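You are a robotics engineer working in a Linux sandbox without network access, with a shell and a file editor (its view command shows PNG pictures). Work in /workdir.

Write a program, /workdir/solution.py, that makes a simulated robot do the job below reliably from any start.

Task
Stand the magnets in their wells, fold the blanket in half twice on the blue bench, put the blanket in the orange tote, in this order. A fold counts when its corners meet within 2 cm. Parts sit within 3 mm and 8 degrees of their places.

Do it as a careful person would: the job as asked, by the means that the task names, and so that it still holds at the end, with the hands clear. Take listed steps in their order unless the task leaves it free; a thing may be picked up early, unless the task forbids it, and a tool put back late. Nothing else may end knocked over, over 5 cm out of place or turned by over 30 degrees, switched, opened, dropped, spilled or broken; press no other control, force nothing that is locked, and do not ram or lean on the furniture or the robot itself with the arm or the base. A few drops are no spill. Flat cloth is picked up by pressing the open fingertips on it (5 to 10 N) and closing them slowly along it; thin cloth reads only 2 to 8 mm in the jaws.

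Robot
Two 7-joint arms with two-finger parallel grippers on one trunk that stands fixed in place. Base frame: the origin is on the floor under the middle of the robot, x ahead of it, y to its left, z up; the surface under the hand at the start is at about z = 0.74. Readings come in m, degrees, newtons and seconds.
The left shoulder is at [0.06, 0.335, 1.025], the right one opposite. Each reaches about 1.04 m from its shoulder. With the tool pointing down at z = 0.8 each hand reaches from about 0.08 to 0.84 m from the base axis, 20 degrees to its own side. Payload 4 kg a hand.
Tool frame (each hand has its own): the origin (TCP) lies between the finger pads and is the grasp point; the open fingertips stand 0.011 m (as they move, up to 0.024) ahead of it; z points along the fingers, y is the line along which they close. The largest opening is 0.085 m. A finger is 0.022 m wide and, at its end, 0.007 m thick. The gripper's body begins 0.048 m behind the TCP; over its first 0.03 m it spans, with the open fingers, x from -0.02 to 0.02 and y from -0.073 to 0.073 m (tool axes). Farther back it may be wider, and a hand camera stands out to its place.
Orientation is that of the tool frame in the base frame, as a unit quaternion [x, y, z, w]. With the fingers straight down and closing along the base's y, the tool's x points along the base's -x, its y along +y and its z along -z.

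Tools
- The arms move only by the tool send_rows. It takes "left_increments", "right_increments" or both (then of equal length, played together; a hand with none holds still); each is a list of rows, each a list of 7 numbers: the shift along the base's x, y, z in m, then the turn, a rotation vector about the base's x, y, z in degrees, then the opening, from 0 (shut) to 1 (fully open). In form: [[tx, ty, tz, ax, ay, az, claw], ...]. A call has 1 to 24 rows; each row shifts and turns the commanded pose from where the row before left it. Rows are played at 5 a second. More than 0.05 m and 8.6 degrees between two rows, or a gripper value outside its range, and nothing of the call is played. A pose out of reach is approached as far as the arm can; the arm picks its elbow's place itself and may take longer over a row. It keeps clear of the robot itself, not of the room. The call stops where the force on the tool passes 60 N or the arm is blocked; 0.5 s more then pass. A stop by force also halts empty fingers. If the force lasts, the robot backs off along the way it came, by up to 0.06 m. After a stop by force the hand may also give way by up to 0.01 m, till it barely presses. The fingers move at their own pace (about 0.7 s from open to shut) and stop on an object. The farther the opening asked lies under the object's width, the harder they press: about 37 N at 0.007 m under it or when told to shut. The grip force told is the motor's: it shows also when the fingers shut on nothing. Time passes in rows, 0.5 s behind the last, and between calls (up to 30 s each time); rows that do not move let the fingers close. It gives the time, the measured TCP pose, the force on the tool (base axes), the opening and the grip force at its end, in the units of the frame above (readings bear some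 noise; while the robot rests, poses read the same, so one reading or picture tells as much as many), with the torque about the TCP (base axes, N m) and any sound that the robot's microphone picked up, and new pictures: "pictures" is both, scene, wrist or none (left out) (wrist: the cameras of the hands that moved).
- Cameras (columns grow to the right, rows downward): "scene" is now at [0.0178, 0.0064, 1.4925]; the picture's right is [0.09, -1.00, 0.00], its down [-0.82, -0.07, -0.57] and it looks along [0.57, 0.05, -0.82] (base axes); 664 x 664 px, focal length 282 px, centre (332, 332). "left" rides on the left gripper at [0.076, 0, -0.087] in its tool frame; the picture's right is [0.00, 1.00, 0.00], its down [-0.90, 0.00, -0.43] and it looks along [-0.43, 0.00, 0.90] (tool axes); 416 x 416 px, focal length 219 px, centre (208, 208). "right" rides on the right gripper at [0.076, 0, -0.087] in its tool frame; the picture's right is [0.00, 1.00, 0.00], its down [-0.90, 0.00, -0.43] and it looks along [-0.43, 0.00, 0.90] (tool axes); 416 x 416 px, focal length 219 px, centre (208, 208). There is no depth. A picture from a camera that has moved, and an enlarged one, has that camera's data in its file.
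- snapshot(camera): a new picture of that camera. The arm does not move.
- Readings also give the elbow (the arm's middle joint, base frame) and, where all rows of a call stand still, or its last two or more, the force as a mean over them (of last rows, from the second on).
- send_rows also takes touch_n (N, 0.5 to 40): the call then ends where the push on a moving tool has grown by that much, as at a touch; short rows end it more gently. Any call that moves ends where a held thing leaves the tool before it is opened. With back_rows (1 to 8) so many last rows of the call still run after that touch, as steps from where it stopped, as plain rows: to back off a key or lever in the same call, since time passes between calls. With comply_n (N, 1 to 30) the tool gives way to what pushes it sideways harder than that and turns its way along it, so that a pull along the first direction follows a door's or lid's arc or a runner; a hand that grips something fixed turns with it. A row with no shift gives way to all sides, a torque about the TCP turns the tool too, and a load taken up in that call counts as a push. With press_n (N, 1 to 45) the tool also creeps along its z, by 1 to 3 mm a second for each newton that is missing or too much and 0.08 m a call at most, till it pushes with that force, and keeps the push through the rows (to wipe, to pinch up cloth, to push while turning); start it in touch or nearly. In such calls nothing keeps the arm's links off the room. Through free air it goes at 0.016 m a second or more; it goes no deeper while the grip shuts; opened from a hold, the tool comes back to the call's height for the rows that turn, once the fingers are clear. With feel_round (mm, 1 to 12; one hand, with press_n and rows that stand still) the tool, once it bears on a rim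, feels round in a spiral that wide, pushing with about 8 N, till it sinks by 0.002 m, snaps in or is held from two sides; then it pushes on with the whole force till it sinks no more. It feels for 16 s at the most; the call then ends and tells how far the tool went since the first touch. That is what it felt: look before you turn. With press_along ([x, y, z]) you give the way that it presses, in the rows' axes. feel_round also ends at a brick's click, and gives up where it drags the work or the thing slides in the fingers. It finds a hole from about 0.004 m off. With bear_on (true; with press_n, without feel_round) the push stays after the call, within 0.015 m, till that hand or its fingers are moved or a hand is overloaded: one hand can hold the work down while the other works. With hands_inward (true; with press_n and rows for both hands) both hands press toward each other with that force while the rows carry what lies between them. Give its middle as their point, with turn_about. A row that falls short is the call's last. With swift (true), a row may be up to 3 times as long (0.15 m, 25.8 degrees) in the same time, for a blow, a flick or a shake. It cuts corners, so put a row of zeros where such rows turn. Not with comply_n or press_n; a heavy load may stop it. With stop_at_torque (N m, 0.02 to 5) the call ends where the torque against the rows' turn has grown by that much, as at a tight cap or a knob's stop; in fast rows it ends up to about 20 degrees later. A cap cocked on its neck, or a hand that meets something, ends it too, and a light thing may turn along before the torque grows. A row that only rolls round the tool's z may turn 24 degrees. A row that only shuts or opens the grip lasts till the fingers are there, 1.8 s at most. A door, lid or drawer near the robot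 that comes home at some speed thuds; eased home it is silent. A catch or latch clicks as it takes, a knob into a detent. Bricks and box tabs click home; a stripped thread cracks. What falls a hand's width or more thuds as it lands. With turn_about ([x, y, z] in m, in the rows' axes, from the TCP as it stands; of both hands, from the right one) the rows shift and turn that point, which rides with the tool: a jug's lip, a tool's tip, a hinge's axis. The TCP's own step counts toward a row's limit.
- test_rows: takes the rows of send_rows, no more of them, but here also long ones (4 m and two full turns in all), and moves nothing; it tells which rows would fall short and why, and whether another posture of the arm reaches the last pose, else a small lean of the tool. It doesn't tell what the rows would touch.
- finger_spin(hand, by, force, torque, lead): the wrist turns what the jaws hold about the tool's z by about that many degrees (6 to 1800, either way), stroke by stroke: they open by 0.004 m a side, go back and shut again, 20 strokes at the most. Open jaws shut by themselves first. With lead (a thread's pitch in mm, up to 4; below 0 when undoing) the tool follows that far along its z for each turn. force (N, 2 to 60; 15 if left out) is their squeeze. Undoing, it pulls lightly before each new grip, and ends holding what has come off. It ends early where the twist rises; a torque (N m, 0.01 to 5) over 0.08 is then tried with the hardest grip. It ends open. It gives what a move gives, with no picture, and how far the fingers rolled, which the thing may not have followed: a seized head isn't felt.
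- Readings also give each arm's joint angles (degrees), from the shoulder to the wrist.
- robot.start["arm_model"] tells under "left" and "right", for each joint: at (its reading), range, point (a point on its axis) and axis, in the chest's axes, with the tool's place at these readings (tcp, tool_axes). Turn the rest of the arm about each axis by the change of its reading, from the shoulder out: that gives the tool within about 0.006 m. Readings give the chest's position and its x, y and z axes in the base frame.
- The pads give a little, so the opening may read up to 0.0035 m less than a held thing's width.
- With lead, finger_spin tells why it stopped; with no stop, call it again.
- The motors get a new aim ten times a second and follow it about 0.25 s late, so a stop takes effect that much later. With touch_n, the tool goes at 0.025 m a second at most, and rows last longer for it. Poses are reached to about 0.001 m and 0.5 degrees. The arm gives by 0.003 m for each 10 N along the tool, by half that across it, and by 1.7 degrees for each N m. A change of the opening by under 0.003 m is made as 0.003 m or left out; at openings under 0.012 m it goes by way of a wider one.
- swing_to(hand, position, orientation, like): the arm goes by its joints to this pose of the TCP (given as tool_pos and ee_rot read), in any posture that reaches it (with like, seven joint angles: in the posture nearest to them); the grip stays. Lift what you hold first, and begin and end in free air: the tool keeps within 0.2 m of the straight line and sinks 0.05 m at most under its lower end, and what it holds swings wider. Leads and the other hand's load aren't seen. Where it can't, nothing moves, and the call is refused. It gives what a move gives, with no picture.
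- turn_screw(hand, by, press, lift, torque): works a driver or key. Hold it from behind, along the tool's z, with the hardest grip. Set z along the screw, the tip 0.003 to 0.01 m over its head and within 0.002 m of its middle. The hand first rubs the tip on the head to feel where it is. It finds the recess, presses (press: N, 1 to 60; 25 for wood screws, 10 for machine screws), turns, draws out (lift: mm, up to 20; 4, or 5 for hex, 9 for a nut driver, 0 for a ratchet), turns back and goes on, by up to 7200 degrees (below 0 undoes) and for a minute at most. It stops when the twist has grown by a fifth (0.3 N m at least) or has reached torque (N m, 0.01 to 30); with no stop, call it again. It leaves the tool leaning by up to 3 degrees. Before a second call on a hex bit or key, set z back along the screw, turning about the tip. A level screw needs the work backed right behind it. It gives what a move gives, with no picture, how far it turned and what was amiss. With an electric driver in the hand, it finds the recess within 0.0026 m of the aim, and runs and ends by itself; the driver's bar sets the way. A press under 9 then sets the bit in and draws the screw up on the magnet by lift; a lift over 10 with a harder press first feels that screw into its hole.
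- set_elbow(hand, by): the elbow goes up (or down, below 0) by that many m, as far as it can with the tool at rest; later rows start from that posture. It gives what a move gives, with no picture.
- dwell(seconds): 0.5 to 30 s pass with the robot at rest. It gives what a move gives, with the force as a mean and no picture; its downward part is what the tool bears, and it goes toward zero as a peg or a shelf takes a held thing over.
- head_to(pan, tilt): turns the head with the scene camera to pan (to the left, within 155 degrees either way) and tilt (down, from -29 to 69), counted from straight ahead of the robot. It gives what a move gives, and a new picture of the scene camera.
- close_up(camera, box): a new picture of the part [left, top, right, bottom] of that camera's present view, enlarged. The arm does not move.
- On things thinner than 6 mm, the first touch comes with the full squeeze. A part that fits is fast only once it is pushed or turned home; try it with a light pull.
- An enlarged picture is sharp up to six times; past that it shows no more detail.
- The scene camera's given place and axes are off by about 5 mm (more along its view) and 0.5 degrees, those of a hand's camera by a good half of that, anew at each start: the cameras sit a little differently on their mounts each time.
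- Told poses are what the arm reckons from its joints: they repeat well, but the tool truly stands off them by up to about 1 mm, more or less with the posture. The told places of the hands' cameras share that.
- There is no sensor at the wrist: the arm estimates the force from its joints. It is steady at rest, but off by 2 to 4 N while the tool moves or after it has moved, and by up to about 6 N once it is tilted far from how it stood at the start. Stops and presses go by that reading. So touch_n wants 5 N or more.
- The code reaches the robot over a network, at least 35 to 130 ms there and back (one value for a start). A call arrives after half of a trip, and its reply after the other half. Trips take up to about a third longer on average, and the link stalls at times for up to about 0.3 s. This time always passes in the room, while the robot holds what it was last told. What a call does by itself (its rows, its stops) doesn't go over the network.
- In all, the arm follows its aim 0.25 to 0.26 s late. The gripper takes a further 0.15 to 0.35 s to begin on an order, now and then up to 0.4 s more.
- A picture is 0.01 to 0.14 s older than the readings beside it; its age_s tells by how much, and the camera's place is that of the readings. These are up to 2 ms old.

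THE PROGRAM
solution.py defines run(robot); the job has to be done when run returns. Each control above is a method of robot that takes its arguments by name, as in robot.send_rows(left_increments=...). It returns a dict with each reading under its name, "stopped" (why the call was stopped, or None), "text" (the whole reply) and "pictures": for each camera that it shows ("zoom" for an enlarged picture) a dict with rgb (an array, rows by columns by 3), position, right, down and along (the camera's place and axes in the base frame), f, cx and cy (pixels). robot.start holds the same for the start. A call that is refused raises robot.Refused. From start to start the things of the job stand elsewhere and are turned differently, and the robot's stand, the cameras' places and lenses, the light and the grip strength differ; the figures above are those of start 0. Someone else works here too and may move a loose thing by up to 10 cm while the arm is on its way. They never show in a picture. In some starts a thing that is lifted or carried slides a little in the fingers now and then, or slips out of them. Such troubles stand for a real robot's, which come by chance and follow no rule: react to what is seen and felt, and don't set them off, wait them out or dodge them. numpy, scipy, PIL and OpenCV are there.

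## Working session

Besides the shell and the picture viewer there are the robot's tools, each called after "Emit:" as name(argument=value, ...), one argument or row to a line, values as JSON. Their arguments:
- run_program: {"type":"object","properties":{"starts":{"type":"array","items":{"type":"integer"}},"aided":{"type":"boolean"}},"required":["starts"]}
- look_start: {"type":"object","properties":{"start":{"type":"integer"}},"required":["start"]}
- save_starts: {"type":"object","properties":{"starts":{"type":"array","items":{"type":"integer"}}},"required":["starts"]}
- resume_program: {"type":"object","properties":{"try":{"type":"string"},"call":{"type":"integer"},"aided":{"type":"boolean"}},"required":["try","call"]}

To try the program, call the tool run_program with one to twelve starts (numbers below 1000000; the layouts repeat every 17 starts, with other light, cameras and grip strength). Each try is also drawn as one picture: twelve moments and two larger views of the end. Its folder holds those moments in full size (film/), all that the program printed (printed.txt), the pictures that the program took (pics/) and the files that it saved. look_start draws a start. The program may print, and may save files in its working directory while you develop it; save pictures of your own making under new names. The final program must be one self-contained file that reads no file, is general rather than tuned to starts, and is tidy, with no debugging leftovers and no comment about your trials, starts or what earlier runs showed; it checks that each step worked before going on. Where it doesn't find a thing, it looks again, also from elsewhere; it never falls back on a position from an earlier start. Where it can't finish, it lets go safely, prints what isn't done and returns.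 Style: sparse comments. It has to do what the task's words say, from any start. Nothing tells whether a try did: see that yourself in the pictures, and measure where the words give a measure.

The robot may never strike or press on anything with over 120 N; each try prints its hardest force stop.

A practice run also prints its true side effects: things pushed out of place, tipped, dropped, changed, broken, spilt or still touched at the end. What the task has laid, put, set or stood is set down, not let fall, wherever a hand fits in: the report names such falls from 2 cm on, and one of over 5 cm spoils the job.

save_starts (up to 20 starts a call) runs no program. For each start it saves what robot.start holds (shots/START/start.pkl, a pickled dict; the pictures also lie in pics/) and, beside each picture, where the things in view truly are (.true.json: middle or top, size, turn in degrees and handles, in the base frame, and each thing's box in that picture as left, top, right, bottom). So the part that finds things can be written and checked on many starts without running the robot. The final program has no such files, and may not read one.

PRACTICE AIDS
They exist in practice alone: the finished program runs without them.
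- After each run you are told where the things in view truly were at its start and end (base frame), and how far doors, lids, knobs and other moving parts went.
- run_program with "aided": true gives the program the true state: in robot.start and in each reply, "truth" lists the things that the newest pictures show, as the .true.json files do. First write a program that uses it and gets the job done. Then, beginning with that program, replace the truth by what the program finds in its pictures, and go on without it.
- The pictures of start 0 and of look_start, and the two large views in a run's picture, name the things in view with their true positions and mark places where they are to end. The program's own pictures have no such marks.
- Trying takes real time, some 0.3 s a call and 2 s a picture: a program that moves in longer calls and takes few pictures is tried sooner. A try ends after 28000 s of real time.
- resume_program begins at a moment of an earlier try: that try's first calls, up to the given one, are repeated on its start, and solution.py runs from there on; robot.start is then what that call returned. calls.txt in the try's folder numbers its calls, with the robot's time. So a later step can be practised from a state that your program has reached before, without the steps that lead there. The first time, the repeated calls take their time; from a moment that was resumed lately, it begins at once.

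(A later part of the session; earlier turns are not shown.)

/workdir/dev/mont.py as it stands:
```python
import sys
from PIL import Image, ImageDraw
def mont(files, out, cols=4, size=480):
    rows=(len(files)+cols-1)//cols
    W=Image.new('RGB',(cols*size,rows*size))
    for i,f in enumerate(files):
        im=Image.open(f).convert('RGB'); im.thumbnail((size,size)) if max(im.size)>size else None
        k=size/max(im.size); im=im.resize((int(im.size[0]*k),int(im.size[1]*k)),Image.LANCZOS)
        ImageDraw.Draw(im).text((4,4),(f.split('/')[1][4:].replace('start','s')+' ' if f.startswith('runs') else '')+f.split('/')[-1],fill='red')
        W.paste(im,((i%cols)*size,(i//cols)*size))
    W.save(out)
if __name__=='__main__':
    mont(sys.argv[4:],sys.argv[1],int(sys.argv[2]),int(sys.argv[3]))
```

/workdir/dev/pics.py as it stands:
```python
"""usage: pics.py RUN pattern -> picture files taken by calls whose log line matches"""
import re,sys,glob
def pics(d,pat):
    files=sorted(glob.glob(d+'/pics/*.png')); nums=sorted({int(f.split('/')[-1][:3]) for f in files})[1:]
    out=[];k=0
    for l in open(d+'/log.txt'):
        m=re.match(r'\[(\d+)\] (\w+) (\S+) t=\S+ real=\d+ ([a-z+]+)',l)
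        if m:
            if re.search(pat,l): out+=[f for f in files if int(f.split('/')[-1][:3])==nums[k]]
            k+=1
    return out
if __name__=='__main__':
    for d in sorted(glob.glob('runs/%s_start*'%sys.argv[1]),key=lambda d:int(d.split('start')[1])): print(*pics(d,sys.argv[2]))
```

Emit:
run_program(
  starts=[0,1,2,3,4,5,7,9,12,13,14,15],
  aided=true,
)

```text
start 0: the program ran to its end; ended at 219 s after 77 calls; force stops 0; side effects: none; picture: runs/062_start0/film.png
truly, at the start (base frame, m): magnet middle [0.465, -0.28, 0.757], turned -68.0 degrees; magnet middle [0.524, -0.27, 0.757], turned -90.0 degrees; magnet middle [0.585, -0.275, 0.757], turned -85.0 degrees; magnet middle [0.642, -0.289, 0.757], turned -78.0 degrees; magnet middle [0.853, -0.202, 0.757], turned 141.0 degrees; blanket middle [0.613, 0.373, 0.76], its own corners [[0.459, 0.328, 0.741], [0.58, 0.3, 0.741], [0.656, 0.43, 0.741], [0.667, 0.32, 0.741]], 25% lying open; orange tote top [0.647, -0.115, 0.744], turned -90.0 degrees; small wire spool middle [0.55, -0.478, 0.769], turned -90.0 degrees; spool washer middle [0.66, -0.435, 0.745], turned -90.0 degrees; tote middle [0.62, -0.115, 0.756], turned -90.0 degrees; brake disc middle [0.66, -0.51, 0.745], turned -90.0 degrees; brake spring middle [0.71, -0.575, 0.75], turned -90.0 degrees
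truly, at the end (base frame, m): magnet middle [0.465, -0.28, 0.757], turned -68.0 degrees; magnet middle [0.524, -0.27, 0.757], turned -90.0 degrees; magnet middle [0.585, -0.275, 0.757], turned -85.0 degrees; magnet middle [0.642, -0.289, 0.757], turned -78.0 degrees; magnet middle [0.853, -0.202, 0.757], turned 141.0 degrees; blanket middle [0.676, 0.195, 0.743], its own corners [[0.908, 0.373, 0.741], [0.892, 0.052, 0.764], [0.454, 0.02, 0.741], [0.435, 0.352, 0.741]], 91% lying open; blue bench top [0.725, 0.384, 0.74], turned 90.0 degrees; orange tote top [0.647, -0.115, 0.744], turned -90.0 degrees; small wire spool middle [0.55, -0.478, 0.769], turned -90.0 degrees; spool washer middle [0.66, -0.435, 0.745], turned -90.0 degrees; tote middle [0.62, -0.115, 0.756], turned -90.0 degrees; brake disc middle [0.66, -0.51, 0.745], turned -90.0 degrees

start 1: the program ran to its end; ended at 28 s after 13 calls; force stops 0; side effects: none; picture: runs/062_start1/film.png
truly, at the start (base frame, m): magnet middle [0.575, -0.422, 0.757], turned 58.0 degrees; magnet middle [0.352, -0.42, 0.757], turned 84.0 degrees; magnet middle [0.464, -0.437, 0.757], turned -59.0 degrees; magnet middle [0.646, -0.451, 0.757], turned -143.0 degrees; magnet middle [0.78, -0.303, 0.757], turned -150.0 degrees; blanket middle [0.621, 0.149, 0.76], its own corners [[0.463, 0.176, 0.741], [0.582, 0.106, 0.741], [0.682, 0.225, 0.746], [0.626, 0.102, 0.741]], 23% lying open; blue bench top [0.625, 0.234, 0.74], turned 90.0 degrees; orange tote top [0.548, -0.265, 0.744], turned -90.0 degrees; spool washer middle [0.56, -0.585, 0.745], turned -90.0 degrees; small wire spool middle [0.45, -0.628, 0.769], turned -90.0 degrees; tote middle [0.52, -0.265, 0.756], turned -90.0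 degrees; brake disc middle [0.56, -0.66, 0.745], turned -90.0 degrees; brake spring middle [0.61, -0.725, 0.75], turned -90.0 degrees; wing nut middle [0.61, -0.795, 0.75], turned -90.0 degrees
truly, at the end (base frame, m): magnet middle [0.575, -0.422, 0.757], turned 58.0 degrees; magnet middle [0.352, -0.42, 0.757], turned 84.0 degrees; magnet middle [0.464, -0.437, 0.757], turned -59.0 degrees; magnet middle [0.78, -0.303, 0.757], turned -150.0 degrees; blanket middle [0.621, 0.149, 0.76], its own corners [[0.463, 0.176, 0.741], [0.582, 0.106, 0.741], [0.682, 0.225, 0.746], [0.626, 0.102, 0.741]], 23% lying open; blue bench top [0.625, 0.234, 0.74], turned 90.0 degrees; orange tote top [0.548, -0.265, 0.744], turned -90.0 degrees; firebrick liner middle [0.64, 0.474, 0.803], turned -90.0 degrees; tote middle [0.52, -0.265, 0.756], turned -90.0 degrees; firebrick liner middle [0.64, 0.526, 0.803], turned -90.0 degrees; flue top middle [0.5, 0.497, 0.75], turned -90.0 degrees; liner comb middle [0.64, 0.5, 0.752], turned -90.0 degrees; fire grate middle [0.38, 0.5, 0.752], turned 0.0 degrees

start 2: the program ran to its end; ended at 169 s after 62 calls; force stops 0; side effects: spark blanket is still touched; picture: runs/062_start2/film.png
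truly, at the start (base frame, m): magnet middle [0.494, -0.23, 0.757], turned -92.0 degrees; magnet middle [0.55, -0.253, 0.757], turned 2.0 degrees; magnet middle [0.622, -0.236, 0.757], turned -80.0 degrees; magnet middle [0.886, -0.148, 0.757], turned -121.0 degrees; magnet middle [0.778, -0.253, 0.757], turned -119.0 degrees; blanket middle [0.64, 0.321, 0.765], its own corners [[0.501, 0.353, 0.741], [0.606, 0.287, 0.741], [0.72, 0.382, 0.741], [0.679, 0.27, 0.756]], 19% lying open; blue bench top [0.725, 0.434, 0.74], turned 90.0 degrees; orange tote top [0.648, -0.065, 0.744], turned -90.0 degrees; tote middle [0.62, -0.065, 0.756], turned -90.0 degrees; small wire spool middle [0.55, -0.428, 0.769], turned -90.0 degrees; spool washer middle [0.66, -0.385, 0.745], turned -90.0 degrees; brake disc middle [0.66, -0.46, 0.745], turned -90.0 degrees; brake spring middle [0.71, -0.525, 0.75], turned -90.0 degrees
truly, at the end (base frame, m): magnet middle [0.494, -0.23, 0.757], turned -92.0 degrees; magnet middle [0.886, -0.148, 0.757], turned -121.0 degrees; magnet middle [0.778, -0.253, 0.757], turned -119.0 degrees; blanket middle [0.905, 0.38, 0.838], its own corners [[0.843, 0.3, 0.748], [0.844, 0.445, 0.805], [0.859, 0.375, 0.759], [0.87, 0.441, 0.749]], 11% lying open; blue bench top [0.725, 0.434, 0.74], turned 90.0 degrees; orange tote top [0.648, -0.065, 0.744], turned -90.0 degrees; tote middle [0.62, -0.065, 0.756], turned -90.0 degrees; firebrick liner middle [0.74, 0.674, 0.803], turned -90.0 degrees; firebrick liner middle [0.74, 0.726, 0.803], turned -90.0 degrees; liner comb middle [0.74, 0.7, 0.752], turned -90.0 degrees

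start 3: the program ran to its end; ended at 25 s after 11 calls; force stops 0; side effects: none; picture: runs/062_start3/film.png
truly, at the start (base frame, m): magnet middle [0.471, -0.334, 0.757], turned -115.0 degrees; magnet middle [0.526, -0.323, 0.757], turned -81.0 degrees; magnet middle [0.625, -0.342, 0.757], turned -108.0 degrees; magnet middle [0.689, -0.344, 0.757], turned -30.0 degrees; magnet middle [0.783, -0.338, 0.757], turned -167.0 degrees; blanket middle [0.68, 0.36, 0.762], its own corners [[0.526, 0.327, 0.741], [0.646, 0.288, 0.741], [0.743, 0.435, 0.741], [0.685, 0.331, 0.774]], 24% lying open; blue bench top [0.725, 0.334, 0.74], turned 90.0 degrees; orange tote top [0.648, -0.165, 0.744], turned -90.0 degrees; tote middle [0.62, -0.165, 0.756], turned -90.0 degrees; small wire spool middle [0.55, -0.528, 0.769], turned -90.0 degrees; spool washer middle [0.66, -0.485, 0.745], turned -90.0 degrees
truly, at the end (base frame, m): magnet middle [0.471, -0.334, 0.757], turned -115.0 degrees; magnet middle [0.526, -0.323, 0.757], turned -81.0 degrees; magnet middle [0.625, -0.342, 0.757], turned -108.0 degrees; magnet middle [0.689, -0.344, 0.757], turned -30.0 degrees; magnet middle [0.783, -0.338, 0.757], turned -167.0 degrees; blanket middle [0.68, 0.36, 0.762], its own corners [[0.526, 0.327, 0.741], [0.646, 0.288, 0.741], [0.743, 0.435, 0.741], [0.685, 0.331, 0.774]], 24% lying open; blue bench top [0.725, 0.334, 0.74], turned 90.0 degrees; orange tote top [0.648, -0.165, 0.744], turned -90.0 degrees; tote middle [0.62, -0.165, 0.756], turned -90.0 degrees; fire grate middle [0.48, 0.6, 0.752], turned 0.0 degrees; firebrick liner middle [0.74, 0.574, 0.803], turned -90.0 degrees; flue top middle [0.6, 0.597, 0.75], turned -90.0 degrees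; firebrick liner middle [0.74, 0.626, 0.803], turned -90.0 degrees; liner comb middle [0.74, 0.6, 0.752], turned -90.0 degrees

start 4: the program ran to its end; ended at 20 s after 9 calls; force stops 0; side effects: none; picture: runs/062_start4/film.png
truly, at the start (base frame, m): magnet middle [0.118, -0.632, 0.757], turned -135.0 degrees; magnet middle [0.089, -0.683, 0.757], turned 15.0 degrees; magnet middle [0.174, -0.711, 0.757], turned -128.0 degrees; magnet middle [0.056, -0.618, 0.757], turned 143.0 degrees; magnet middle [0.293, -0.823, 0.757], turned 54.0 degrees; blanket middle [0.622, -0.399, 0.764], its own corners [[0.52, -0.291, 0.741], [0.562, -0.413, 0.741], [0.712, -0.373, 0.751], [0.617, -0.429, 0.775]], 20% lying open; blue bench top [0.749, -0.347, 0.74], turned 45.0 degrees; orange tote top [0.341, -0.645, 0.744], turned -135.0 degrees; small wire spool middle [0.015, -0.833, 0.769], turned -135.0 degrees; spool washer middle [0.124, -0.88, 0.745], turned -135.0 degrees; tote middle [0.322, -0.626, 0.756], turned -135.0 degrees; brake disc middle [0.071, -0.933, 0.745], turned -135.0 degrees
truly, at the end (base frame, m): magnet middle [0.118, -0.632, 0.757], turned -135.0 degrees; magnet middle [0.089, -0.683, 0.757], turned 15.0 degrees; magnet middle [0.174, -0.711, 0.757], turned -128.0 degrees; magnet middle [0.056, -0.618, 0.757], turned 143.0 degrees; magnet middle [0.293, -0.823, 0.757], turned 54.0 degrees; blanket middle [0.622, -0.399, 0.764], its own corners [[0.52, -0.291, 0.741], [0.562, -0.413, 0.741], [0.712, -0.373, 0.751], [0.617, -0.429, 0.775]], 20% lying open; blue bench top [0.749, -0.347, 0.74], turned 45.0 degrees; orange tote top [0.341, -0.645, 0.744], turned -135.0 degrees; tote middle [0.322, -0.626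, 0.756], turned -135.0 degrees; fire grate middle [0.764, 0.014, 0.752], turned -45.0 degrees

start 5: the program ran to its end; ended at 28 s after 13 calls; force stops 0; side effects: none; picture: runs/062_start5/film.png
truly, at the start (base frame, m): magnet middle [0.425, -0.43, 0.757], turned -90.0 degrees; magnet middle [0.477, -0.434, 0.757], turned -71.0 degrees; magnet middle [0.64, -0.44, 0.757], turned 102.0 degrees; magnet middle [0.377, -0.431, 0.757], turned 89.0 degrees; magnet middle [0.888, -0.389, 0.757], turned -118.0 degrees; blanket middle [0.578, 0.116, 0.764], its own corners [[0.439, 0.112, 0.741], [0.537, 0.081, 0.741], [0.62, 0.202, 0.741], [0.702, 0.179, 0.768]], 20% lying open; blue bench top [0.675, 0.234, 0.74], turned 90.0 degrees; orange tote top [0.598, -0.265, 0.744], turned -90.0 degrees; spool washer middle [0.61, -0.585, 0.745], turned -90.0 degrees; small wire spool middle [0.5, -0.628, 0.769], turned -90.0 degrees; tote middle [0.57, -0.265, 0.756], turned -90.0 degrees; brake disc middle [0.61, -0.66, 0.745], turned -90.0 degrees; brake spring middle [0.66, -0.725, 0.75], turned -90.0 degrees; wing nut middle [0.66, -0.795, 0.75], turned -90.0 degrees
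truly, at the end (base frame, m): magnet middle [0.425, -0.43, 0.757], turned -90.0 degrees; magnet middle [0.477, -0.434, 0.757], turned -71.0 degrees; magnet middle [0.64, -0.44, 0.757], turned 102.0 degrees; magnet middle [0.377, -0.431, 0.757], turned 89.0 degrees; blanket middle [0.578, 0.116, 0.764], its own corners [[0.439, 0.112, 0.741], [0.537, 0.081, 0.741], [0.62, 0.202, 0.741], [0.702, 0.179, 0.768]], 20% lying open; blue bench top [0.675, 0.234, 0.74], turned 90.0 degrees; orange tote top [0.598, -0.265, 0.744], turned -90.0 degrees; tote middle [0.57, -0.265, 0.756], turned -90.0 degrees; firebrick liner middle [0.69, 0.474, 0.803], turned -90.0 degrees; firebrick liner middle [0.69, 0.526, 0.803], turned -90.0 degrees; flue top middle [0.55, 0.497, 0.75], turned -90.0 degrees; fire grate middle [0.43, 0.5, 0.752], turned 0.0 degrees; liner comb middle [0.69, 0.5, 0.752], turned -90.0 degrees

start 7: the program ran to its end; ended at 28 s after 13 calls; force stops 0; side effects: none; picture: runs/062_start7/film.png
truly, at the start (base frame, m): magnet middle [0.383, -0.619, 0.757], turned -81.0 degrees; magnet middle [0.45, -0.63, 0.757], turned -93.0 degrees; magnet middle [0.521, -0.64, 0.757], turned -110.0 degrees; magnet middle [0.626, -0.649, 0.757], turned 128.0 degrees; magnet middle [0.79, -0.635, 0.757], turned 82.0 degrees; blanket middle [0.647, -0.032, 0.764], its own corners [[0.502, -0.005, 0.741], [0.597, -0.083, 0.741], [0.716, 0.001, 0.743], [0.658, -0.046, 0.776]], 22% lying open; blue bench top [0.625, 0.034, 0.74], turned 90.0 degrees; orange tote top [0.548, -0.465, 0.744], turned -90.0 degrees; tote middle [0.52, -0.465, 0.756], turned -90.0 degrees; spool washer middle [0.56, -0.785, 0.745], turned -90.0 degrees;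 small wire spool middle [0.45, -0.828, 0.769], turned -90.0 degrees; fire grate middle [0.38, 0.3, 0.752], turned 0.0 degrees; brake disc middle [0.56, -0.86, 0.745], turned -90.0 degrees; flue top middle [0.5, 0.297, 0.75], turned -90.0 degrees
truly, at the end (base frame, m): magnet middle [0.383, -0.619, 0.757], turned -81.0 degrees; magnet middle [0.45, -0.63, 0.757], turned -93.0 degrees; magnet middle [0.521, -0.64, 0.757], turned -110.0 degrees; magnet middle [0.626, -0.649, 0.757], turned 128.0 degrees; magnet middle [0.79, -0.635, 0.757], turned 82.0 degrees; blanket middle [0.647, -0.032, 0.764], its own corners [[0.502, -0.005, 0.741], [0.597, -0.083, 0.741], [0.716, 0.001, 0.743], [0.658, -0.046, 0.776]], 22% lying open; blue bench top [0.625, 0.034, 0.74], turned 90.0 degrees; orange tote top [0.548, -0.465, 0.744], turned -90.0 degrees; firebrick liner middle [0.64, 0.326, 0.803], turned -90.0 degrees; firebrick liner middle [0.64, 0.274, 0.803], turned -90.0 degrees; tote middle [0.52, -0.465, 0.756], turned -90.0 degrees; burner foot plate middle [0.525, 0.475, 0.746], turned -90.0 degrees; window plate middle [0.6, 0.606, 0.801], turned 0.0 degrees; flue top middle [0.5, 0.297, 0.75], turned -90.0 degrees; liner comb middle [0.64, 0.3, 0.752], turned -90.0 degrees; plain plate middle [0.6, 0.642, 0.801], turned 0.0 degrees

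start 9: the program ran to its end; ended at 23 s after 11 calls; force stops 0; side effects: none; picture: runs/062_start9/film.png
truly, at the start (base frame, m): magnet middle [0.514, -0.682, 0.757], turned -70.0 degrees; magnet middle [0.336, -0.682, 0.757], turned 54.0 degrees; magnet middle [0.782, -0.639, 0.757], turned -75.0 degrees; magnet middle [0.451, -0.679, 0.757], turned 142.0 degrees; magnet middle [0.697, -0.604, 0.757], turned -121.0 degrees; blanket middle [0.542, -0.132, 0.761], its own corners [[0.39, -0.113, 0.741], [0.503, -0.157, 0.741], [0.607, -0.084, 0.741], [0.527, -0.178, 0.744]], 23% lying open; blue bench top [0.575, -0.016, 0.74], turned 90.0 degrees; orange tote top [0.497, -0.515, 0.744], turned -90.0 degrees; tote middle [0.47, -0.515, 0.756], turned -90.0 degrees; fire grate middle [0.33, 0.25, 0.752], turned 0.0 degrees; spool washer middle [0.51, -0.835, 0.745], turned -90.0 degrees; flue top middle [0.45, 0.247, 0.75], turned -90.0 degrees; firebrick liner middle [0.59, 0.224, 0.803], turned -90.0 degrees; small wire spool middle [0.4, -0.878, 0.769], turned -90.0 degrees; firebrick liner middle [0.59, 0.276, 0.803], turned -90.0 degrees; brake disc middle [0.51, -0.91, 0.745], turned -90.0 degrees
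truly, at the end (base frame, m): magnet middle [0.514, -0.682, 0.757], turned -70.0 degrees; magnet middle [0.336, -0.682, 0.757], turned 54.0 degrees; magnet middle [0.782, -0.639, 0.757], turned -75.0 degrees; magnet middle [0.451, -0.679, 0.757], turned 142.0 degrees; magnet middle [0.697, -0.604, 0.757], turned -121.0 degrees; blanket middle [0.542, -0.132, 0.761], its own corners [[0.39, -0.113, 0.741], [0.503, -0.157, 0.741], [0.607, -0.084, 0.741], [0.527, -0.178, 0.744]], 23% lying open; blue bench top [0.575, -0.016, 0.74], turned 90.0 degrees; orange tote top [0.497, -0.515, 0.744], turned -90.0 degrees; firebrick liner middle [0.59, 0.276, 0.803], turned -90.0 degrees; firebrick liner middle [0.59, 0.224, 0.803], turned -90.0 degrees; window plate middle [0.55, 0.556, 0.801], turned 0.0 degrees; tote middle [0.47, -0.515, 0.756], turned -90.0 degrees; leaflet middle [0.774, 0.425, 0.873], turned -90.0 degrees; burner foot plate middle [0.475, 0.425, 0.746], turned -90.0 degrees; plain plate middle [0.55, 0.592, 0.801], turned 0.0 degrees; liner comb middle [0.59, 0.25, 0.752], turned -90.0 degrees

start 12: the program ran to its end; ended at 29 s after 13 calls; force stops 0; side effects: none; picture: runs/062_start12/film.png
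truly, at the start (base frame, m): magnet middle [0.352, -0.437, 0.757], turned 57.0 degrees; magnet middle [0.507, -0.418, 0.757], turned -75.0 degrees; magnet middle [0.617, -0.434, 0.757], turned 1.0 degrees; magnet middle [0.558, -0.445, 0.757], turned -91.0 degrees; magnet middle [0.72, -0.42, 0.757], turned 174.0 degrees; blanket middle [0.614, 0.114, 0.763], its own corners [[0.463, 0.073, 0.741], [0.595, 0.067, 0.741], [0.648, 0.197, 0.744], [0.634, 0.077, 0.761]], 21% lying open; blue bench top [0.625, 0.234, 0.74], turned 90.0 degrees; orange tote top [0.547, -0.265, 0.744], turned -90.0 degrees; small wire spool middle [0.45, -0.628, 0.769], turned -90.0 degrees; spool washer middle [0.56, -0.585, 0.745], turned -90.0 degrees; brake disc middle [0.56, -0.66, 0.745], turned -90.0 degrees; tote middle [0.52, -0.265, 0.756], turned -90.0 degrees; brake spring middle [0.61, -0.725, 0.75], turned -90.0 degrees
truly, at the end (base frame, m): magnet middle [0.352, -0.437, 0.757], turned 57.0 degrees; magnet middle [0.507, -0.418, 0.757], turned -75.0 degrees; magnet middle [0.617, -0.434, 0.757], turned 1.0 degrees; magnet middle [0.558, -0.445, 0.757], turned -91.0 degrees; magnet middle [0.72, -0.42, 0.757], turned 174.0 degrees; blanket middle [0.614, 0.114, 0.763], its own corners [[0.463, 0.073, 0.741], [0.595, 0.067, 0.741], [0.648, 0.197, 0.744], [0.634, 0.077, 0.761]], 21% lying open; blue bench top [0.625, 0.234, 0.74], turned 90.0 degrees; orange tote top [0.547, -0.265, 0.744], turned -90.0 degrees; tote middle [0.52, -0.265, 0.756], turned -90.0 degrees; firebrick liner middle [0.64, 0.474, 0.803], turned -90.0 degrees; firebrick liner middle [0.64, 0.526, 0.803], turned -90.0 degrees; flue top middle [0.5, 0.497, 0.75], turned -90.0 degrees; liner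 comb middle [0.64, 0.5, 0.752], turned -90.0 degrees; fire grate middle [0.38, 0.5, 0.752], turned 0.0 degrees

start 13: the program ran to its end; ended at 25 s after 11 calls; force stops 0; side effects: none; picture: runs/062_start13/film.png
truly, at the start (base frame, m): magnet middle [0.593, -0.337, 0.757], turned -62.0 degrees; magnet middle [0.446, -0.322, 0.757], turned 61.0 degrees; magnet middle [0.514, -0.332, 0.757], turned -58.0 degrees; magnet middle [0.847, -0.289, 0.757], turned -79.0 degrees; magnet middle [0.764, -0.321, 0.757], turned -75.0 degrees; blanket middle [0.657, 0.248, 0.761], its own corners [[0.514, 0.231, 0.741], [0.618, 0.191, 0.741], [0.706, 0.341, 0.741], [0.697, 0.222, 0.785]], 21% lying open; blue bench top [0.725, 0.334, 0.74], turned 90.0 degrees; orange tote top [0.648, -0.165, 0.744], turned -90.0 degrees; tote middle [0.62, -0.165, 0.756], turned -90.0 degrees; small wire spool middle [0.55, -0.528, 0.769], turned -90.0 degrees; spool washer middle [0.66, -0.485, 0.745], turned -90.0 degrees; brake disc middle [0.66, -0.56, 0.745], turned -90.0 degrees; brake spring middle [0.71, -0.625, 0.75], turned -90.0 degrees
truly, at the end (base frame, m): magnet middle [0.593, -0.337, 0.757], turned -62.0 degrees; magnet middle [0.446, -0.322, 0.757], turned 61.0 degrees; magnet middle [0.514, -0.332, 0.757], turned -58.0 degrees; magnet middle [0.847, -0.289, 0.757], turned -79.0 degrees; magnet middle [0.764, -0.321, 0.757], turned -75.0 degrees; blanket middle [0.657, 0.248, 0.761], its own corners [[0.514, 0.231, 0.741], [0.618, 0.191, 0.741], [0.706, 0.341, 0.741], [0.697, 0.222, 0.785]], 21% lying open; blue bench top [0.725, 0.334, 0.74], turned 90.0 degrees; orange tote top [0.648, -0.165, 0.744], turned -90.0 degrees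; tote middle [0.62, -0.165, 0.756], turned -90.0 degrees; firebrick liner middle [0.74, 0.574, 0.803], turned -90.0 degrees; fire grate middle [0.48, 0.6, 0.752], turned 0.0 degrees; flue top middle [0.6, 0.597, 0.75], turned -90.0 degrees; firebrick liner middle [0.74, 0.626, 0.803], turned -90.0 degrees; liner comb middle [0.74, 0.6, 0.752], turned -90.0 degrees

start 14: the program ran to its end; ended at 24 s after 11 calls; force stops 0; side effects: none; picture: runs/062_start14/film.png
truly, at the start (base frame, m): magnet middle [0.446, -0.398, 0.757], turned -44.0 degrees; magnet middle [0.526, -0.384, 0.757], turned -37.0 degrees; magnet middle [0.61, -0.38, 0.757], turned -103.0 degrees; magnet middle [0.666, -0.382, 0.757], turned -92.0 degrees; magnet middle [0.776, -0.392, 0.757], turned -81.0 degrees; blanket middle [0.66, 0.293, 0.762], its own corners [[0.518, 0.248, 0.741], [0.635, 0.244, 0.741], [0.69, 0.373, 0.743], [0.679, 0.256, 0.757]], 22% lying open; blue bench top [0.725, 0.284, 0.74], turned 90.0 degrees; orange tote top [0.648, -0.215, 0.744], turned -90.0 degrees; small wire spool middle [0.55, -0.578, 0.769], turned -90.0 degrees; spool washer middle [0.66, -0.535, 0.745], turned -90.0 degrees; tote middle [0.62, -0.215, 0.756], turned -90.0 degrees; brake disc middle [0.66, -0.61, 0.745], turned -90.0 degrees; brake spring middle [0.71, -0.675, 0.75], turned -90.0 degrees
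truly, at the end (base frame, m): magnet middle [0.446, -0.398, 0.757], turned -44.0 degrees; magnet middle [0.526, -0.384, 0.757], turned -37.0 degrees; magnet middle [0.61, -0.38, 0.757], turned -103.0 degrees; magnet middle [0.666, -0.382, 0.757], turned -92.0 degrees; magnet middle [0.776, -0.392, 0.757], turned -81.0 degrees; blanket middle [0.66, 0.293, 0.762], its own corners [[0.518, 0.248, 0.741], [0.635, 0.244, 0.741], [0.69, 0.373, 0.743], [0.679, 0.256, 0.757]], 22% lying open; blue bench top [0.725, 0.284, 0.74], turned 90.0 degrees; orange tote top [0.648, -0.215, 0.744], turned -90.0 degrees; tote middle [0.62, -0.215, 0.756], turned -90.0 degrees; firebrick liner middle [0.74, 0.524, 0.803], turned -90.0 degrees; fire grate middle [0.48, 0.55, 0.752], turned 0.0 degrees; flue top middle [0.6, 0.547, 0.75], turned -90.0 degrees; firebrick liner middle [0.74, 0.576, 0.803], turned -90.0 degrees; liner comb middle [0.74, 0.55, 0.752], turned -90.0 degrees

start 15: the program ran to its end; ended at 300 s after 109 calls; force stops 0; side effects: none; picture: runs/062_start15/film.png
truly, at the start (base frame, m): magnet middle [0.505, -0.431, 0.757], turned -141.0 degrees; magnet middle [0.909, -0.353, 0.757], turned -84.0 degrees; magnet middle [0.585, -0.427, 0.757], turned -69.0 degrees; magnet middle [0.679, -0.433, 0.757], turned -93.0 degrees; magnet middle [0.749, -0.461, 0.757], turned -172.0 degrees; blanket middle [0.625, 0.162, 0.761], its own corners [[0.487, 0.107, 0.741], [0.625, 0.114, 0.741], [0.644, 0.267, 0.752], [0.639, 0.113, 0.741]], 22% lying open; blue bench top [0.725, 0.234, 0.74], turned 90.0 degrees; orange tote top [0.647, -0.265, 0.744], turned -90.0 degrees; tote middle [0.62, -0.265, 0.756], turned -90.0 degrees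; small wire spool middle [0.55, -0.628, 0.769], turned -90.0 degrees; spool washer middle [0.66, -0.585, 0.745], turned -90.0 degrees; brake disc middle [0.66, -0.66, 0.745], turned -90.0 degrees
truly, at the end (base frame, m): magnet middle [0.505, -0.431, 0.757], turned -141.0 degrees; magnet middle [0.909, -0.353, 0.757], turned -84.0 degrees; magnet middle [0.585, -0.427, 0.757], turned -69.0 degrees; magnet middle [0.679, -0.433, 0.757], turned -93.0 degrees; magnet middle [0.749, -0.461, 0.757], turned -172.0 degrees; blanket middle [0.528, 0.103, 0.75], its own corners [[0.429, 0.316, 0.744], [0.485, 0.128, 0.741], [0.748, -0.087, 0.742], [0.443, -0.107, 0.741]], 50% lying open; blue bench top [0.725, 0.234, 0.74], turned 90.0 degrees; orange tote top [0.648, -0.266, 0.744], turned -90.0 degrees; fire grate middle [0.48, 0.5, 0.752], turned 0.0 degrees; flue top middle [0.6, 0.497, 0.75], turned -90.0 degrees; tote middle [0.621, -0.266, 0.756], turned -90.0 degrees; liner comb middle [0.74, 0.5, 0.752], turned -90.0 degrees; firebrick liner middle [0.74, 0.526, 0.803], turned -90.0 degrees; burner foot plate middle [0.625, 0.675, 0.746], turned -90.0 degrees
```

```bash
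cd /workdir; for d in runs/062_start*; do echo "== $d"; grep -E '^## (STAGE|SETBACK|side|stretch|size|Trace)|Error' $d/log.txt | cut -c1-200; done
```

```text
== runs/062_start0
## SETBACK a hand did not get to its place 63.6 glide<gather<pinch<pinch_end<take_tail<hold_diagonal<hold_long_edge<unfold<run
## stretch 0.5169847267742088
## stretch 0.42733134315090304
## STAGE edge 161.7
## side 0.3156885592135681 10.073208756799602 [0.3169172804317366, 0.28021217168116824]
## size [-7.0308 -9.0675] [-50.527  -22.3602] [2.9906 2.4676 1.1365 2.0006] [0.9036 0.3708 0.4361 0.3495 0.9072 0.0663 0.4439 0.0169]
## SETBACK the blanket does not lie as it should 219.0 measure<spread<unfold<run
== runs/062_start1
## Traceback (most recent call last):
== runs/062_start12
## Traceback (most recent call last):
== runs/062_start13
## Traceback (most recent call last):
== runs/062_start14
## Traceback (most recent call last):
== runs/062_start15
## stretch 0.5526385944946105
## stretch 0.3686396691519367
## STAGE edge 117.4
## side 0.3488266239898619 -4.102637341806229 [0.2654406035254517, 0.2748406923518168]
## SETBACK could not pinch the crease 147.9 take_along<spread<unfold<run
## stretch 0.34093422989567906
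## stretch 0.532331267208284
## stretch 0.43262586386212165
## STAGE edge 288.5
## Traceback (most recent call last):
    if s.t > s.cap: raise TimeoutError('cap')
TimeoutError: cap
== runs/062_start2
## stretch 0.5680411391166146
## stretch 0.4382979721935968
## SETBACK the blanket slipped out 116.1 check_hold<stretch<hold_long_edge<unfold<run
## SETBACK a hand did not get to its place 168.7 glide<gather<pinch<pinch_end<take_tail<hold_diagonal<hold_long_edge<unfold<run
== runs/062_start3
## Traceback (most recent call last):
== runs/062_start4
## Traceback (most recent call last):
== runs/062_start5
## Traceback (most recent call last):
== runs/062_start7
## Traceback (most recent call last):
== runs/062_start9
## Traceback (most recent call last):
```

```bash
cd /workdir && for s in 1 3 4 7 9; do echo == $s; tail -22 runs/062_start$s/log.txt | cut -c1-220; done
```

```text
== 1
[6] send_rows reach<view_at<survey_tote t=17.9 real=20 right | r [ 0.3827 -0.2789  1.0398] F[-1.8, -1.2, 1.4] gap 0.0853 g0.1 q[ -6   3 -16 100   1  76   0]
## shift right None [0.9977 1.     0.9868]
## tote [ 0.4767 -0.2644  0.74  ] 0.29458159208297374 0.2528776228427887 0.22795380651950836 False
[7] send_rows reach<view_at<survey_tote t=19.4 real=23 right | r [ 0.3293 -0.2895  1.0401] F[-2.7, 0.0, -0.1] gap 0.0853 g0.0 q[ -7  -4 -14 107  -1  77   3]
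## shift right [ 0.001   0.0032 -0.0027] [0.9977 1.     0.9868]
## tote [ 0.4455 -0.2662  0.74  ] 90.2632446885109 0.22973378002643585 0.19708888232707977 False
[8] send_rows reach<view_at<survey_tote t=21.2 real=26 right | r [ 0.208  -0.2999  1.0403] F[-0.2, 0.7, 0.9] gap 0.0853 g0.1 q[ -8 -23 -11 119  -4  83  12]
[9] send_rows reach<survey_tote<_run_code t=24.2 real=30  | r [ 0.5238 -0.5235  1.0598] F[-3.2, 2.1, -1.2] gap 0.0853 g0.0 q[-17   8   7  97  -3  51   3]
[10] snapshot look<sight_tote<survey_tote t=None real=31 scene
[11] send_rows reach<view_at<survey_tote t=26.6 real=36 right | r [ 0.3326 -0.3414  1.0405] F[0.1, -0.6, 0.3] gap 0.0853 g0.0 q[ -7  -5  -4 108   0  77   2]
## tote [ 0.4429 -0.2661  0.74  ] -90.17745971679689 0.22953863441944122 0.1922619491815567 False
[12] send_rows reach<view_at<survey_tote t=28.2 real=39 right | r [ 0.3644 -0.2801  1.0397] F[-3.6, -1.5, 1.3] gap 0.0853 g0.0 q[ -1   1 -10 102   0  77   1]
## tote [ 0.465  -0.2655  0.74  ] -179.85450619459152 0.23530498147010803 0.23009558022022247 False
## Traceback (most recent call last):
  File "solution.py", line 1499, in run
    tote = survey_tote(arms, sight_tote(arms))[0]
           ~~~~~~~~~~~^^^^^^^^^^^^^^^^^^^^^^^^
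  File "solution.py", line 542, in survey_tote
    raise Setback('got no clear view of the tote')
<run_path>.Setback: got no clear view of the tote

[13] snapshot look<_run_code<_run_module_as_main t=None real=41 scene
== 3
## tote [ 0.6191 -0.1671  0.74  ] 0.18179683387279688 0.3468289077281952 0.22943714261054993 False
[7] send_rows reach<view_at<survey_tote t=19.2 real=30 right | r [ 0.476  -0.2106  1.0401] F[-1.4, 0.6, -1.3] gap 0.0851 g0.1 q[  4  10 -14  93   3  67  -2]
## shift right None [0.9821 1.     0.9905]
## tote [ 0.6073 -0.167   0.74  ] 0.20836634933948694 0.32309970259666443 0.2292686551809311 False
[8] send_rows reach<view_at<survey_tote t=20.9 real=32 right | r [ 0.4365 -0.1627  1.0405] F[-1.6, -1.8, -2.6] gap 0.0851 g0.0 q[  8   7 -18  96   3  66  -2]
## shift right None [0.9821 1.     0.9905]
## tote [ 0.6127 -0.1667  0.74  ] 0.2715170681476611 0.3329094350337982 0.23000678420066833 False
[9] send_rows reach<view_at<survey_tote t=22.6 real=36 right | r [ 0.4395 -0.2756  1.0394] F[-2.0, 0.4, -2.4] gap 0.0851 g0.0 q[ -1   7 -10  96   1  72   0]
## shift right None [0.9821 1.     0.9905]
## tote [ 0.5585 -0.1674  0.74  ] -89.69628721475601 0.22923122346401215 0.22656650841236115 False
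[10] send_rows reach<view_at<survey_tote t=24.5 real=39 right | r [ 0.4824 -0.1928  1.0399] F[-1.0, -0.9, -2.9] gap 0.0851 g0.2 q[  6   8 -14  97   3  60  -2]
## shift right None [0.9821 1.     0.9905]
## tote [ 0.6192 -0.1671  0.74  ] 0.14880812168121338 0.34630870819091797 0.22930419445037842 False
## Traceback (most recent call last):
  File "solution.py", line 1499, in run
    tote = survey_tote(arms, sight_tote(arms))[0]
           ~~~~~~~~~~~^^^^^^^^^^^^^^^^^^^^^^^^
  File "solution.py", line 542, in survey_tote
    raise Setback('got no clear view of the tote')
<run_path>.Setback: got no clear view of the tote

[11] snapshot look<_run_code<_run_module_as_main t=None real=40 scene
== 4
[7] send_rows reach<view_at<survey_tote t=17.0 real=29 right | r [ 0.1833 -0.4759  1.04  ] F[0.3, 1.5, 0.0] gap 0.0852 g0.1 q[-62 -17  -8 116  -2  80   6]
## shift right [-0.0016 -0.0011 -0.0042] [0.9679 1.     1.018 ]
## tote [ 0.2615 -0.5676  0.74  ] 44.60935211181641 0.2299691140651703 0.17891810834407806 False
[8] send_rows reach<view_at<survey_tote t=19.6 real=33 right | r [ 0.1288 -0.4167  1.0399] F[-2.4, -0.5, 2.8] gap 0.0852 g0.0 q[-52 -70   2 137   0  73   3]
     > right hand out of reach, approached as far as the arm can: row 8 (row 8: the arm would meet the robot's body; short by 0.016 m and 7.0 degrees)
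## Traceback (most recent call last):
  File "solution.py", line 1499, in run
    tote = survey_tote(arms, sight_tote(arms))[0]
           ~~~~~~~~~~~^^^^^^^^^^^^^^^^^^^^^^^^
  File "solution.py", line 532, in survey_tote
    view = arms.view_at(hand, eye(hand, spot, 0.3))
  File "solution.py", line 467, in view_at
    return self.look(hand, self.reach({hand: q}, 'wrist'))
                           ~~~~~~~~~~^^^^^^^^^^^^^^^^^^^^
  File "solution.py", line 464, in reach
    return self.glide({h: [goals[h]] for h in moving or HANDS}, pictures=pictures)
           ~~~~~~~~~~^^^^^^^^^^^^^^^^^^^^^^^^^^^^^^^^^^^^^^^^^^^^^^^^^^^^^^^^^^^^^
  File "solution.py", line 406, in glide
    raise Setback('a hand did not get to its place')
<run_path>.Setback: a hand did not get to its place

[9] snapshot look<_run_code<_run_module_as_main t=None real=35 scene
== 7
[6] send_rows reach<view_at<survey_tote t=17.3 real=28 right | r [ 0.3935 -0.4269  1.04  ] F[-1.9, -0.8, -1.6] gap 0.0853 g0.1 q[-12   5   5  98   0  77   2]
## shift right None [0.9444 1.     1.0555]
## tote [ 0.4857 -0.464   0.74  ] -0.3344497680664045 0.27291977405548096 0.22843614220619202 False
[7] send_rows reach<view_at<survey_tote t=18.9 real=30 right | r [ 0.3418 -0.4204  1.0398] F[0.0, -1.6, 0.3] gap 0.0853 g0.0 q[-13  -1   5 105   0  77   1]
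## shift right [ 0.0017  0.0027 -0.0012] [0.9444 1.     1.0555]
## tote [ 0.4565 -0.4651  0.74  ] 89.64869689941406 0.22951969504356384 0.22106821835041046 False
[8] send_rows reach<view_at<survey_tote t=20.7 real=33 right | r [ 0.2268 -0.4058  1.0399] F[1.0, 0.7, 0.6] gap 0.0853 g0.1 q[-16 -18   6 118   2  80  -2]
[9] send_rows reach<survey_tote<_run_code t=23.4 real=37  | r [ 0.5589 -0.3708  1.0597] F[-0.9, 0.3, 1.2] gap 0.0853 g0.0 q[-7  8 -3 96  1 51  0]
[10] snapshot look<sight_tote<survey_tote t=None real=38 scene
[11] send_rows reach<view_at<survey_tote t=26.1 real=42 right | r [ 0.3463 -0.4689  1.0406] F[-0.5, -0.9, -0.1] gap 0.0853 g0.0 q[-18   1   8 102   0  77   1]
## tote [ 0.4845 -0.4657  0.74  ] -0.24256896972656072 0.2764900326728821 0.22961825132369995 False
[12] send_rows reach<view_at<survey_tote t=27.6 real=44 right | r [ 0.4084 -0.4416  1.0397] F[-0.9, -0.3, 0.5] gap 0.0853 g0.0 q[-14   8   5  94   0  78   1]
## tote [ 0.4939 -0.4653  0.74  ] -0.16625213623046697 0.29459625482559204 0.22966600954532623 False
## Traceback (most recent call last):
  File "solution.py", line 1499, in run
    tote = survey_tote(arms, sight_tote(arms))[0]
           ~~~~~~~~~~~^^^^^^^^^^^^^^^^^^^^^^^^
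  File "solution.py", line 542, in survey_tote
    raise Setback('got no clear view of the tote')
<run_path>.Setback: got no clear view of the tote

[13] snapshot look<_run_code<_run_module_as_main t=None real=45 scene
== 9
[5] snapshot look<sight_tote<_run_code t=None real=24 scene
[6] send_rows reach<view_at<survey_tote t=17.4 real=29 right | r [ 0.3415 -0.4542  1.0405] F[-0.3, -0.2, 0.8] gap 0.0852 g0.1 q[-19   0   5 103   0  77   1]
## shift right None [1.006  1.     0.9943]
## tote [ 0.4385 -0.5191  0.74  ] -0.13062286376954013 0.2789694368839264 0.23163433372974396 False
[7] send_rows reach<view_at<survey_tote t=18.2 real=31 right | r [ 0.304  -0.4529  1.0393] F[-0.5, -0.3, 1.5] gap 0.0852 g0.0 q[-20  -5   6 108   0  77   1]
## shift right [-0.0019  0.0012  0.0034] [1.006  1.     0.9943]
## tote [ 0.4213 -0.5158  0.74  ] -0.12867736816407138 0.24824188649654388 0.22984355688095093 False
[8] send_rows reach<view_at<survey_tote t=19.8 real=34 right | r [ 0.2574 -0.3822  1.0402] F[-0.3, -0.2, 1.4] gap 0.0852 g0.0 q[-12 -14   2 115   1  79   0]
## tote [ 0.3604 -0.5113  0.74  ] 76.76871490478514 0.25627484917640686 0.1314249187707901 False
[9] send_rows reach<view_at<survey_tote t=21.4 real=37 right | r [ 0.2629 -0.4356  1.04  ] F[0.1, 1.1, 0.9] gap 0.0852 g0.0 q[-17 -11   9 113   2  78  -1]
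## tote [ 0.3985 -0.5162  0.74  ] 89.85189056396484 0.22993528842926025 0.2016942948102951 False
[10] send_rows reach<view_at<survey_tote t=23.0 real=40 right | r [ 0.3281 -0.4787  1.0402] F[-1.4, 0.4, 1.7] gap 0.0852 g0.1 q[-18   0  11 104   0  77   1]
## tote [ 0.4441 -0.5161  0.74  ] -0.12850189208984375 0.2923630475997925 0.2301306575536728 False
## Traceback (most recent call last):
  File "solution.py", line 1499, in run
    tote = survey_tote(arms, sight_tote(arms))[0]
           ~~~~~~~~~~~^^^^^^^^^^^^^^^^^^^^^^^^
  File "solution.py", line 542, in survey_tote
    raise Setback('got no clear view of the tote')
<run_path>.Setback: got no clear view of the tote

[11] snapshot look<_run_code<_run_module_as_main t=None real=42 scene
```

```bash
cd /workdir && python3 dev/pics.py runs/062_start0 'inspect|peek' ; python3 dev/pics.py runs/062_start15 'inspect|peek'; python3 dev/mont.py v/a.png 4 416 $(python3 dev/pics.py runs/062_start0 'inspect|peek') $(python3 dev/pics.py runs/062_start15 'inspect'); grep -h '"f"' shots/*/pics/000_left.json | head -20; cat shots/0/pics/000_left.json | head -30
```

```text
{"position": [0.3501, 0.1704, 1.1477], "right": [-0.0006, 1.0, -0.0006], "down": [0.9033, 0.0008, 0.429], "along": [0.429, -0.0003, -0.9033], "f": 218.9, "cx": 208.0, "cy": 208.0, "age_s": 0.053}
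{"position": [0.2999, -0.0196, 1.0626], "right": [-0.0003, 1.0, -0.0009], "down": [0.9026, 0.0006, 0.4306], "along": [0.4306, -0.0007, -0.9026], "f": 218.9, "cx": 208.0, "cy": 208.0, "age_s": 0.068}
{"position": [0.4369, 0.1781, 1.121], "right": [-0.0025, 1.0, 0.001], "down": [0.9018, 0.0018, 0.4321], "along": [0.4321, 0.002, -0.9018], "f": 218.9, "cx": 208.0, "cy": 208.0, "age_s": 0.03}
{"position": [0.4602, 0.0885, 1.0647], "right": [-0.0024, 1.0, -0.0001], "down": [0.9031, 0.0021, 0.4295], "along": [0.4295, 0.0009, -0.9031], "f": 218.9, "cx": 208.0, "cy": 208.0, "age_s": 0.026}
{"position": [0.4661, -0.0384, 1.1639], "right": [-0.0021, 1.0, 0.0006], "down": [0.9031, 0.0017, 0.4293], "along": [0.4293, 0.0014, -0.9031], "f": 218.9, "cx": 208.0, "cy": 208.0, "age_s": 0.117}
{"position": [0.3713, 0.1036, 1.1588], "right": [-0.0005, 1.0, 0.0008], "down": [0.9031, 0.0001, 0.4294], "along": [0.4294, 0.0009, -0.9031], "f": 218.9, "cx": 208.0, "cy": 208.0, "age_s": 0.036}
{"position": [0.4659, 0.0356, 1.162], "right": [0.0011, 1.0, 0.0003], "down": [0.9034, -0.0011, 0.4288], "along": [0.4288, -0.0002, -0.9034], "f": 218.9, "cx": 208.0, "cy": 208.0, "age_s": 0.051}
{"position": [0.3801, 0.0592, 1.0954], "right": [-0.0002, 1.0, -0.0017], "down": [0.9026, 0.0008, 0.4303], "along": [0.4303, -0.0014, -0.9026], "f": 218.9, "cx": 208.0, "cy": 208.0, "age_s": 0.04}
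{"position": [0.2995, 0.0035, 1.075], "right": [0.0013, 1.0, -0.0012], "down": [0.9024, -0.0006, 0.4309], "along": [0.4309, -0.0016, -0.9024], "f": 218.9, "cx": 208.0, "cy": 208.0, "age_s": 0.022}
{"position": [0.4198, 0.2215, 1.1068], "right": [0.0009, 1.0, -0.0034], "down": [0.9039, 0.0007, 0.4279], "along": [0.4279, -0.0034, -0.9038], "f": 218.9, "cx": 208.0, "cy": 208.0, "age_s": 0.017}
{"position": [0.4494, 0.1396, 1.095], "right": [-0.0009, 1.0, -0.0011], "down": [0.9033, 0.0013, 0.4291], "along": [0.4291, -0.0007, -0.9033], "f": 218.9, "cx": 208.0, "cy": 208.0, "age_s": 0.017}
{"position": [0.2987, -0.0318, 1.1217], "right": [0.0008, 1.0, 0.0001], "down": [0.9028, -0.0008, 0.4303], "along": [0.4303, -0.0003, -0.9028], "f": 218.9, "cx": 208.0, "cy": 208.0, "age_s": 0.036}
{"position": [0.2996, -0.0171, 1.0644], "right": [-0.0023, 1.0, -0.0003], "down": [0.9031, 0.0022, 0.4294], "along": [0.4294, 0.0007, -0.9031], "f": 218.9, "cx": 208.0, "cy": 208.0, "age_s": 0.034}
{"position": [0.4445, 0.1562, 1.0665], "right": [-0.0023, 1.0, 0.0016], "down": [0.903, 0.0014, 0.4297], "along": [0.4297, 0.0024, -0.903], "f": 218.9, "cx": 208.0, "cy": 208.0, "age_s": 0.122}
{"position": [0.299, -0.0221, 1.121], "right": [-0.0002, 1.0, -0.0008], "down": [0.9032, 0.0005, 0.4294], "along": [0.4294, -0.0006, -0.9032], "f": 218.9, "cx": 208.0, "cy": 208.0, "age_s": 0.025}
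{"position": [0.4323, 0.1875, 1.1019], "right": [-0.0012, 1.0, -0.0007], "down": [0.903, 0.0014, 0.4297], "along": [0.4297, -0.0, -0.903], "f": 218.9, "cx": 208.0, "cy": 208.0, "age_s": 0.045}
{"position": [0.2991, -0.024, 1.1011], "right": [0.0014, 1.0, -0.0018], "down": [0.9023, -0.0004, 0.431], "along": [0.431, -0.0022, -0.9023], "f": 218.9, "cx": 208.0, "cy": 208.0, "age_s": 0.029}
{"position": [0.3501, 0.1704, 1.1477], "right": [-0.0006, 1.0, -0.0006], "down": [0.9033, 0.0008, 0.429], "along": [0.429, -0.0003, -0.9033], "f": 218.9, "cx": 208.0, "cy": 208.0, "age_s": 0.053}Traceback (most recent call last):
    fh = fp.fileno()
         ^^^^^^^^^
AttributeError: '_idat' object has no attribute 'fileno'

During handling of the above exception, another exception occurred:

Traceback (most recent call last):
  File "/workdir/dev/mont.py", line 13, in <module>
    mont(sys.argv[4:],sys.argv[1],int(sys.argv[2]),int(sys.argv[3]))
    ~~~~^^^^^^^^^^^^^^^^^^^^^^^^^^^^^^^^^^^^^^^^^^^^^^^^^^^^^^^^^^^^
  File "/workdir/dev/mont.py", line 11, in mont
    W.save(out)
    ~~~~~~^^^^^
ValueError: cannot write empty image
```

View /workdir/v/a.png

```bash
cd /workdir && cat dev/pics.py dev/off.py
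```

```text
"""usage: pics.py RUN pattern -> picture files taken by calls whose log line matches"""
import re,sys,glob
def pics(d,pat):
    files=sorted(glob.glob(d+'/pics/*.png')); nums=sorted({int(f.split('/')[-1][:3]) for f in files})[1:]
    out=[];k=0
    for l in open(d+'/log.txt'):
        m=re.match(r'\[(\d+)\] (\w+) (\S+) t=\S+ real=\d+ ([a-z+]+)',l)
        if m:
            if re.search(pat,l): out+=[f for f in files if int(f.split('/')[-1][:3])==nums[k]]
            k+=1
    return out
if __name__=='__main__':
    for d in sorted(glob.glob('runs/%s_start*'%sys.argv[1]),key=lambda d:int(d.split('start')[1])): print(*pics(d,sys.argv[2]))
import sys, json, time, pickle, glob
exec(''.join(open(f'/workdir/dev/{f}.py').read() for f in ('core','room','magnets','cloth')))
from PIL import Image
np.set_printoptions(precision=4,suppress=True,linewidth=200,legacy='1.25')
def start(s): return pickle.load(open(f'/workdir/shots/{s}/start.pkl','rb'))
def truth(s,cam='scene'):
    d=json.load(open(f'/workdir/shots/{s}/pics/000_{cam}.true.json')); return d if isinstance(d,list) else d['things']
def load(png):
    d=json.load(open(png[:-4]+'.json')); d['rgb']=np.array(Image.open(png).convert('RGB')); return d
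def balanced(p): return View(p, View(p).white_balance())
def tool_of(p, hand='right'):
    S=start(0); q=S['pictures'][hand]; R0=Rotation.from_quat(S[hand+'_ee_rot']).as_matrix()
    A0=np.array([q['right'],q['down'],q['along']]); A=np.array([p['right'],p['down'],p['along']])
    R=A.T@A0@R0; off=R0.T@(np.array(q['position'])-S[hand+'_tool_pos'])
    return np.array(p['position'])-R@off, Rotation.from_matrix(R)
def calibrated(run, hand='right'):
    fs=sorted(glob.glob(f'{run}/pics/*_{hand}.png'))[1:]
    gain=View(load(fs[0])).white_balance(); sh=[]
    for f in fs:
        p=load(f); x=View(p).mount_error(*tool_of(p,hand),0.0852)
        if x is not None: sh.append(x)
    return fs,gain,np.array(sh)
```

```bash
cd /workdir && python3 dev/mont.py v/a.png 4 416 $(python3 dev/pics.py 062 'inspect<(lay|meas|take_any)') runs/062_start3/pics/002_right.png; python3 dev/pics.py 062 'inspect<(lay|meas|take_any)'
```

```text
Traceback (most recent call last):
  File "/workdir/dev/mont.py", line 13, in <module>
    mont(sys.argv[4:],sys.argv[1],int(sys.argv[2]),int(sys.argv[3]))
    ~~~~^^^^^^^^^^^^^^^^^^^^^^^^^^^^^^^^^^^^^^^^^^^^^^^^^^^^^^^^^^^^
  File "/workdir/dev/mont.py", line 7, in mont
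    im=Image.open(f).convert('RGB'); im.thumbnail((size,size)) if max(im.size)>size else None
       ~~~~~~~~~~^^^
FileNotFoundError: [Errno 2] No such file or directory: 'runs/062_start3/pics/002_right.png'
```

View /workdir/v/a.png

```bash
cd /workdir && ls runs/062_start0 runs/062_start0/pics | head -60; grep -n 'inspect' runs/062_start0/log.txt | cut -c1-150
```

```text
runs/062_start0:
calls.txt
film
film.png
log.txt
pics
printed.txt
solution.py

runs/062_start0/pics:
000_left.json
000_left.png
000_right.json
000_right.png
000_scene.json
000_scene.png
005_left.json
005_left.png
006_right.json
006_right.png
007_scene.json
007_scene.png
008_right.json
008_right.png
009_left.json
009_left.png
009_right.json
009_right.png
010_right.json
010_right.png
012_right.json
012_right.png
013_right.json
013_right.png
014_right.json
014_right.png
014_scene.json
014_scene.png
015_left.json
015_left.png
016_left.json
016_left.png
016_right.json
016_right.png
029_right.json
029_right.png
032_scene.json
032_scene.png
038_left.json
038_left.png
038_right.json
038_right.png
053_right.json
053_right.png
069_right.json
069_right.png
084_left.json
084_left.png
084_right.json
084_right.png
26:[13] send_rows reach<view_at<inspect t=29.9 real=43 right+left | l [0.5407 0.3637 1.0701] F[-1.4, 1.4, -1.0] gap 0.0852 g0.0 q[-6  8 -2 93  0 59  0
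64:[29] send_rows reach<view_at<inspect t=75.3 real=280 right+left | l [0.5708 0.2683 1.0707] F[-2.8, 1.7, -0.5] gap 0.0852 g0.1 q[ 2  9 -5 93  1 52  
151:[63] send_rows reach<view_at<inspect t=176.7 real=534 right+left | l [0.5259 0.182  1.0193] F[0.2, 0.0, -2.0] gap 0.0852 g0.1 q[  2   9 -16 104   
184:[76] send_rows reach<view_at<inspect t=219.0 real=668 right+left | l [0.5904 0.2247 1.0539] F[1.0, 0.6, -1.3] gap 0.0852 g0.1 q[-14  16 -33  90  1
```

```bash
cd /workdir && python3 dev/mont.py v/a.png 4 416 $(python3 dev/pics.py 062 'inspect' | tr ' ' '\n' | grep -E 'start(0|15)/.*left'); python3 dev/pics.py 062 'inspect' | tr ' ' '\n' | grep -E 'start(0|15)/.*left'
```

```text
runs/062_start0/pics/016_left.png
runs/062_start0/pics/038_left.png
runs/062_start0/pics/084_left.png
runs/062_start0/pics/101_left.png
runs/062_start15/pics/018_left.png
runs/062_start15/pics/064_left.png
runs/062_start15/pics/083_left.png
```

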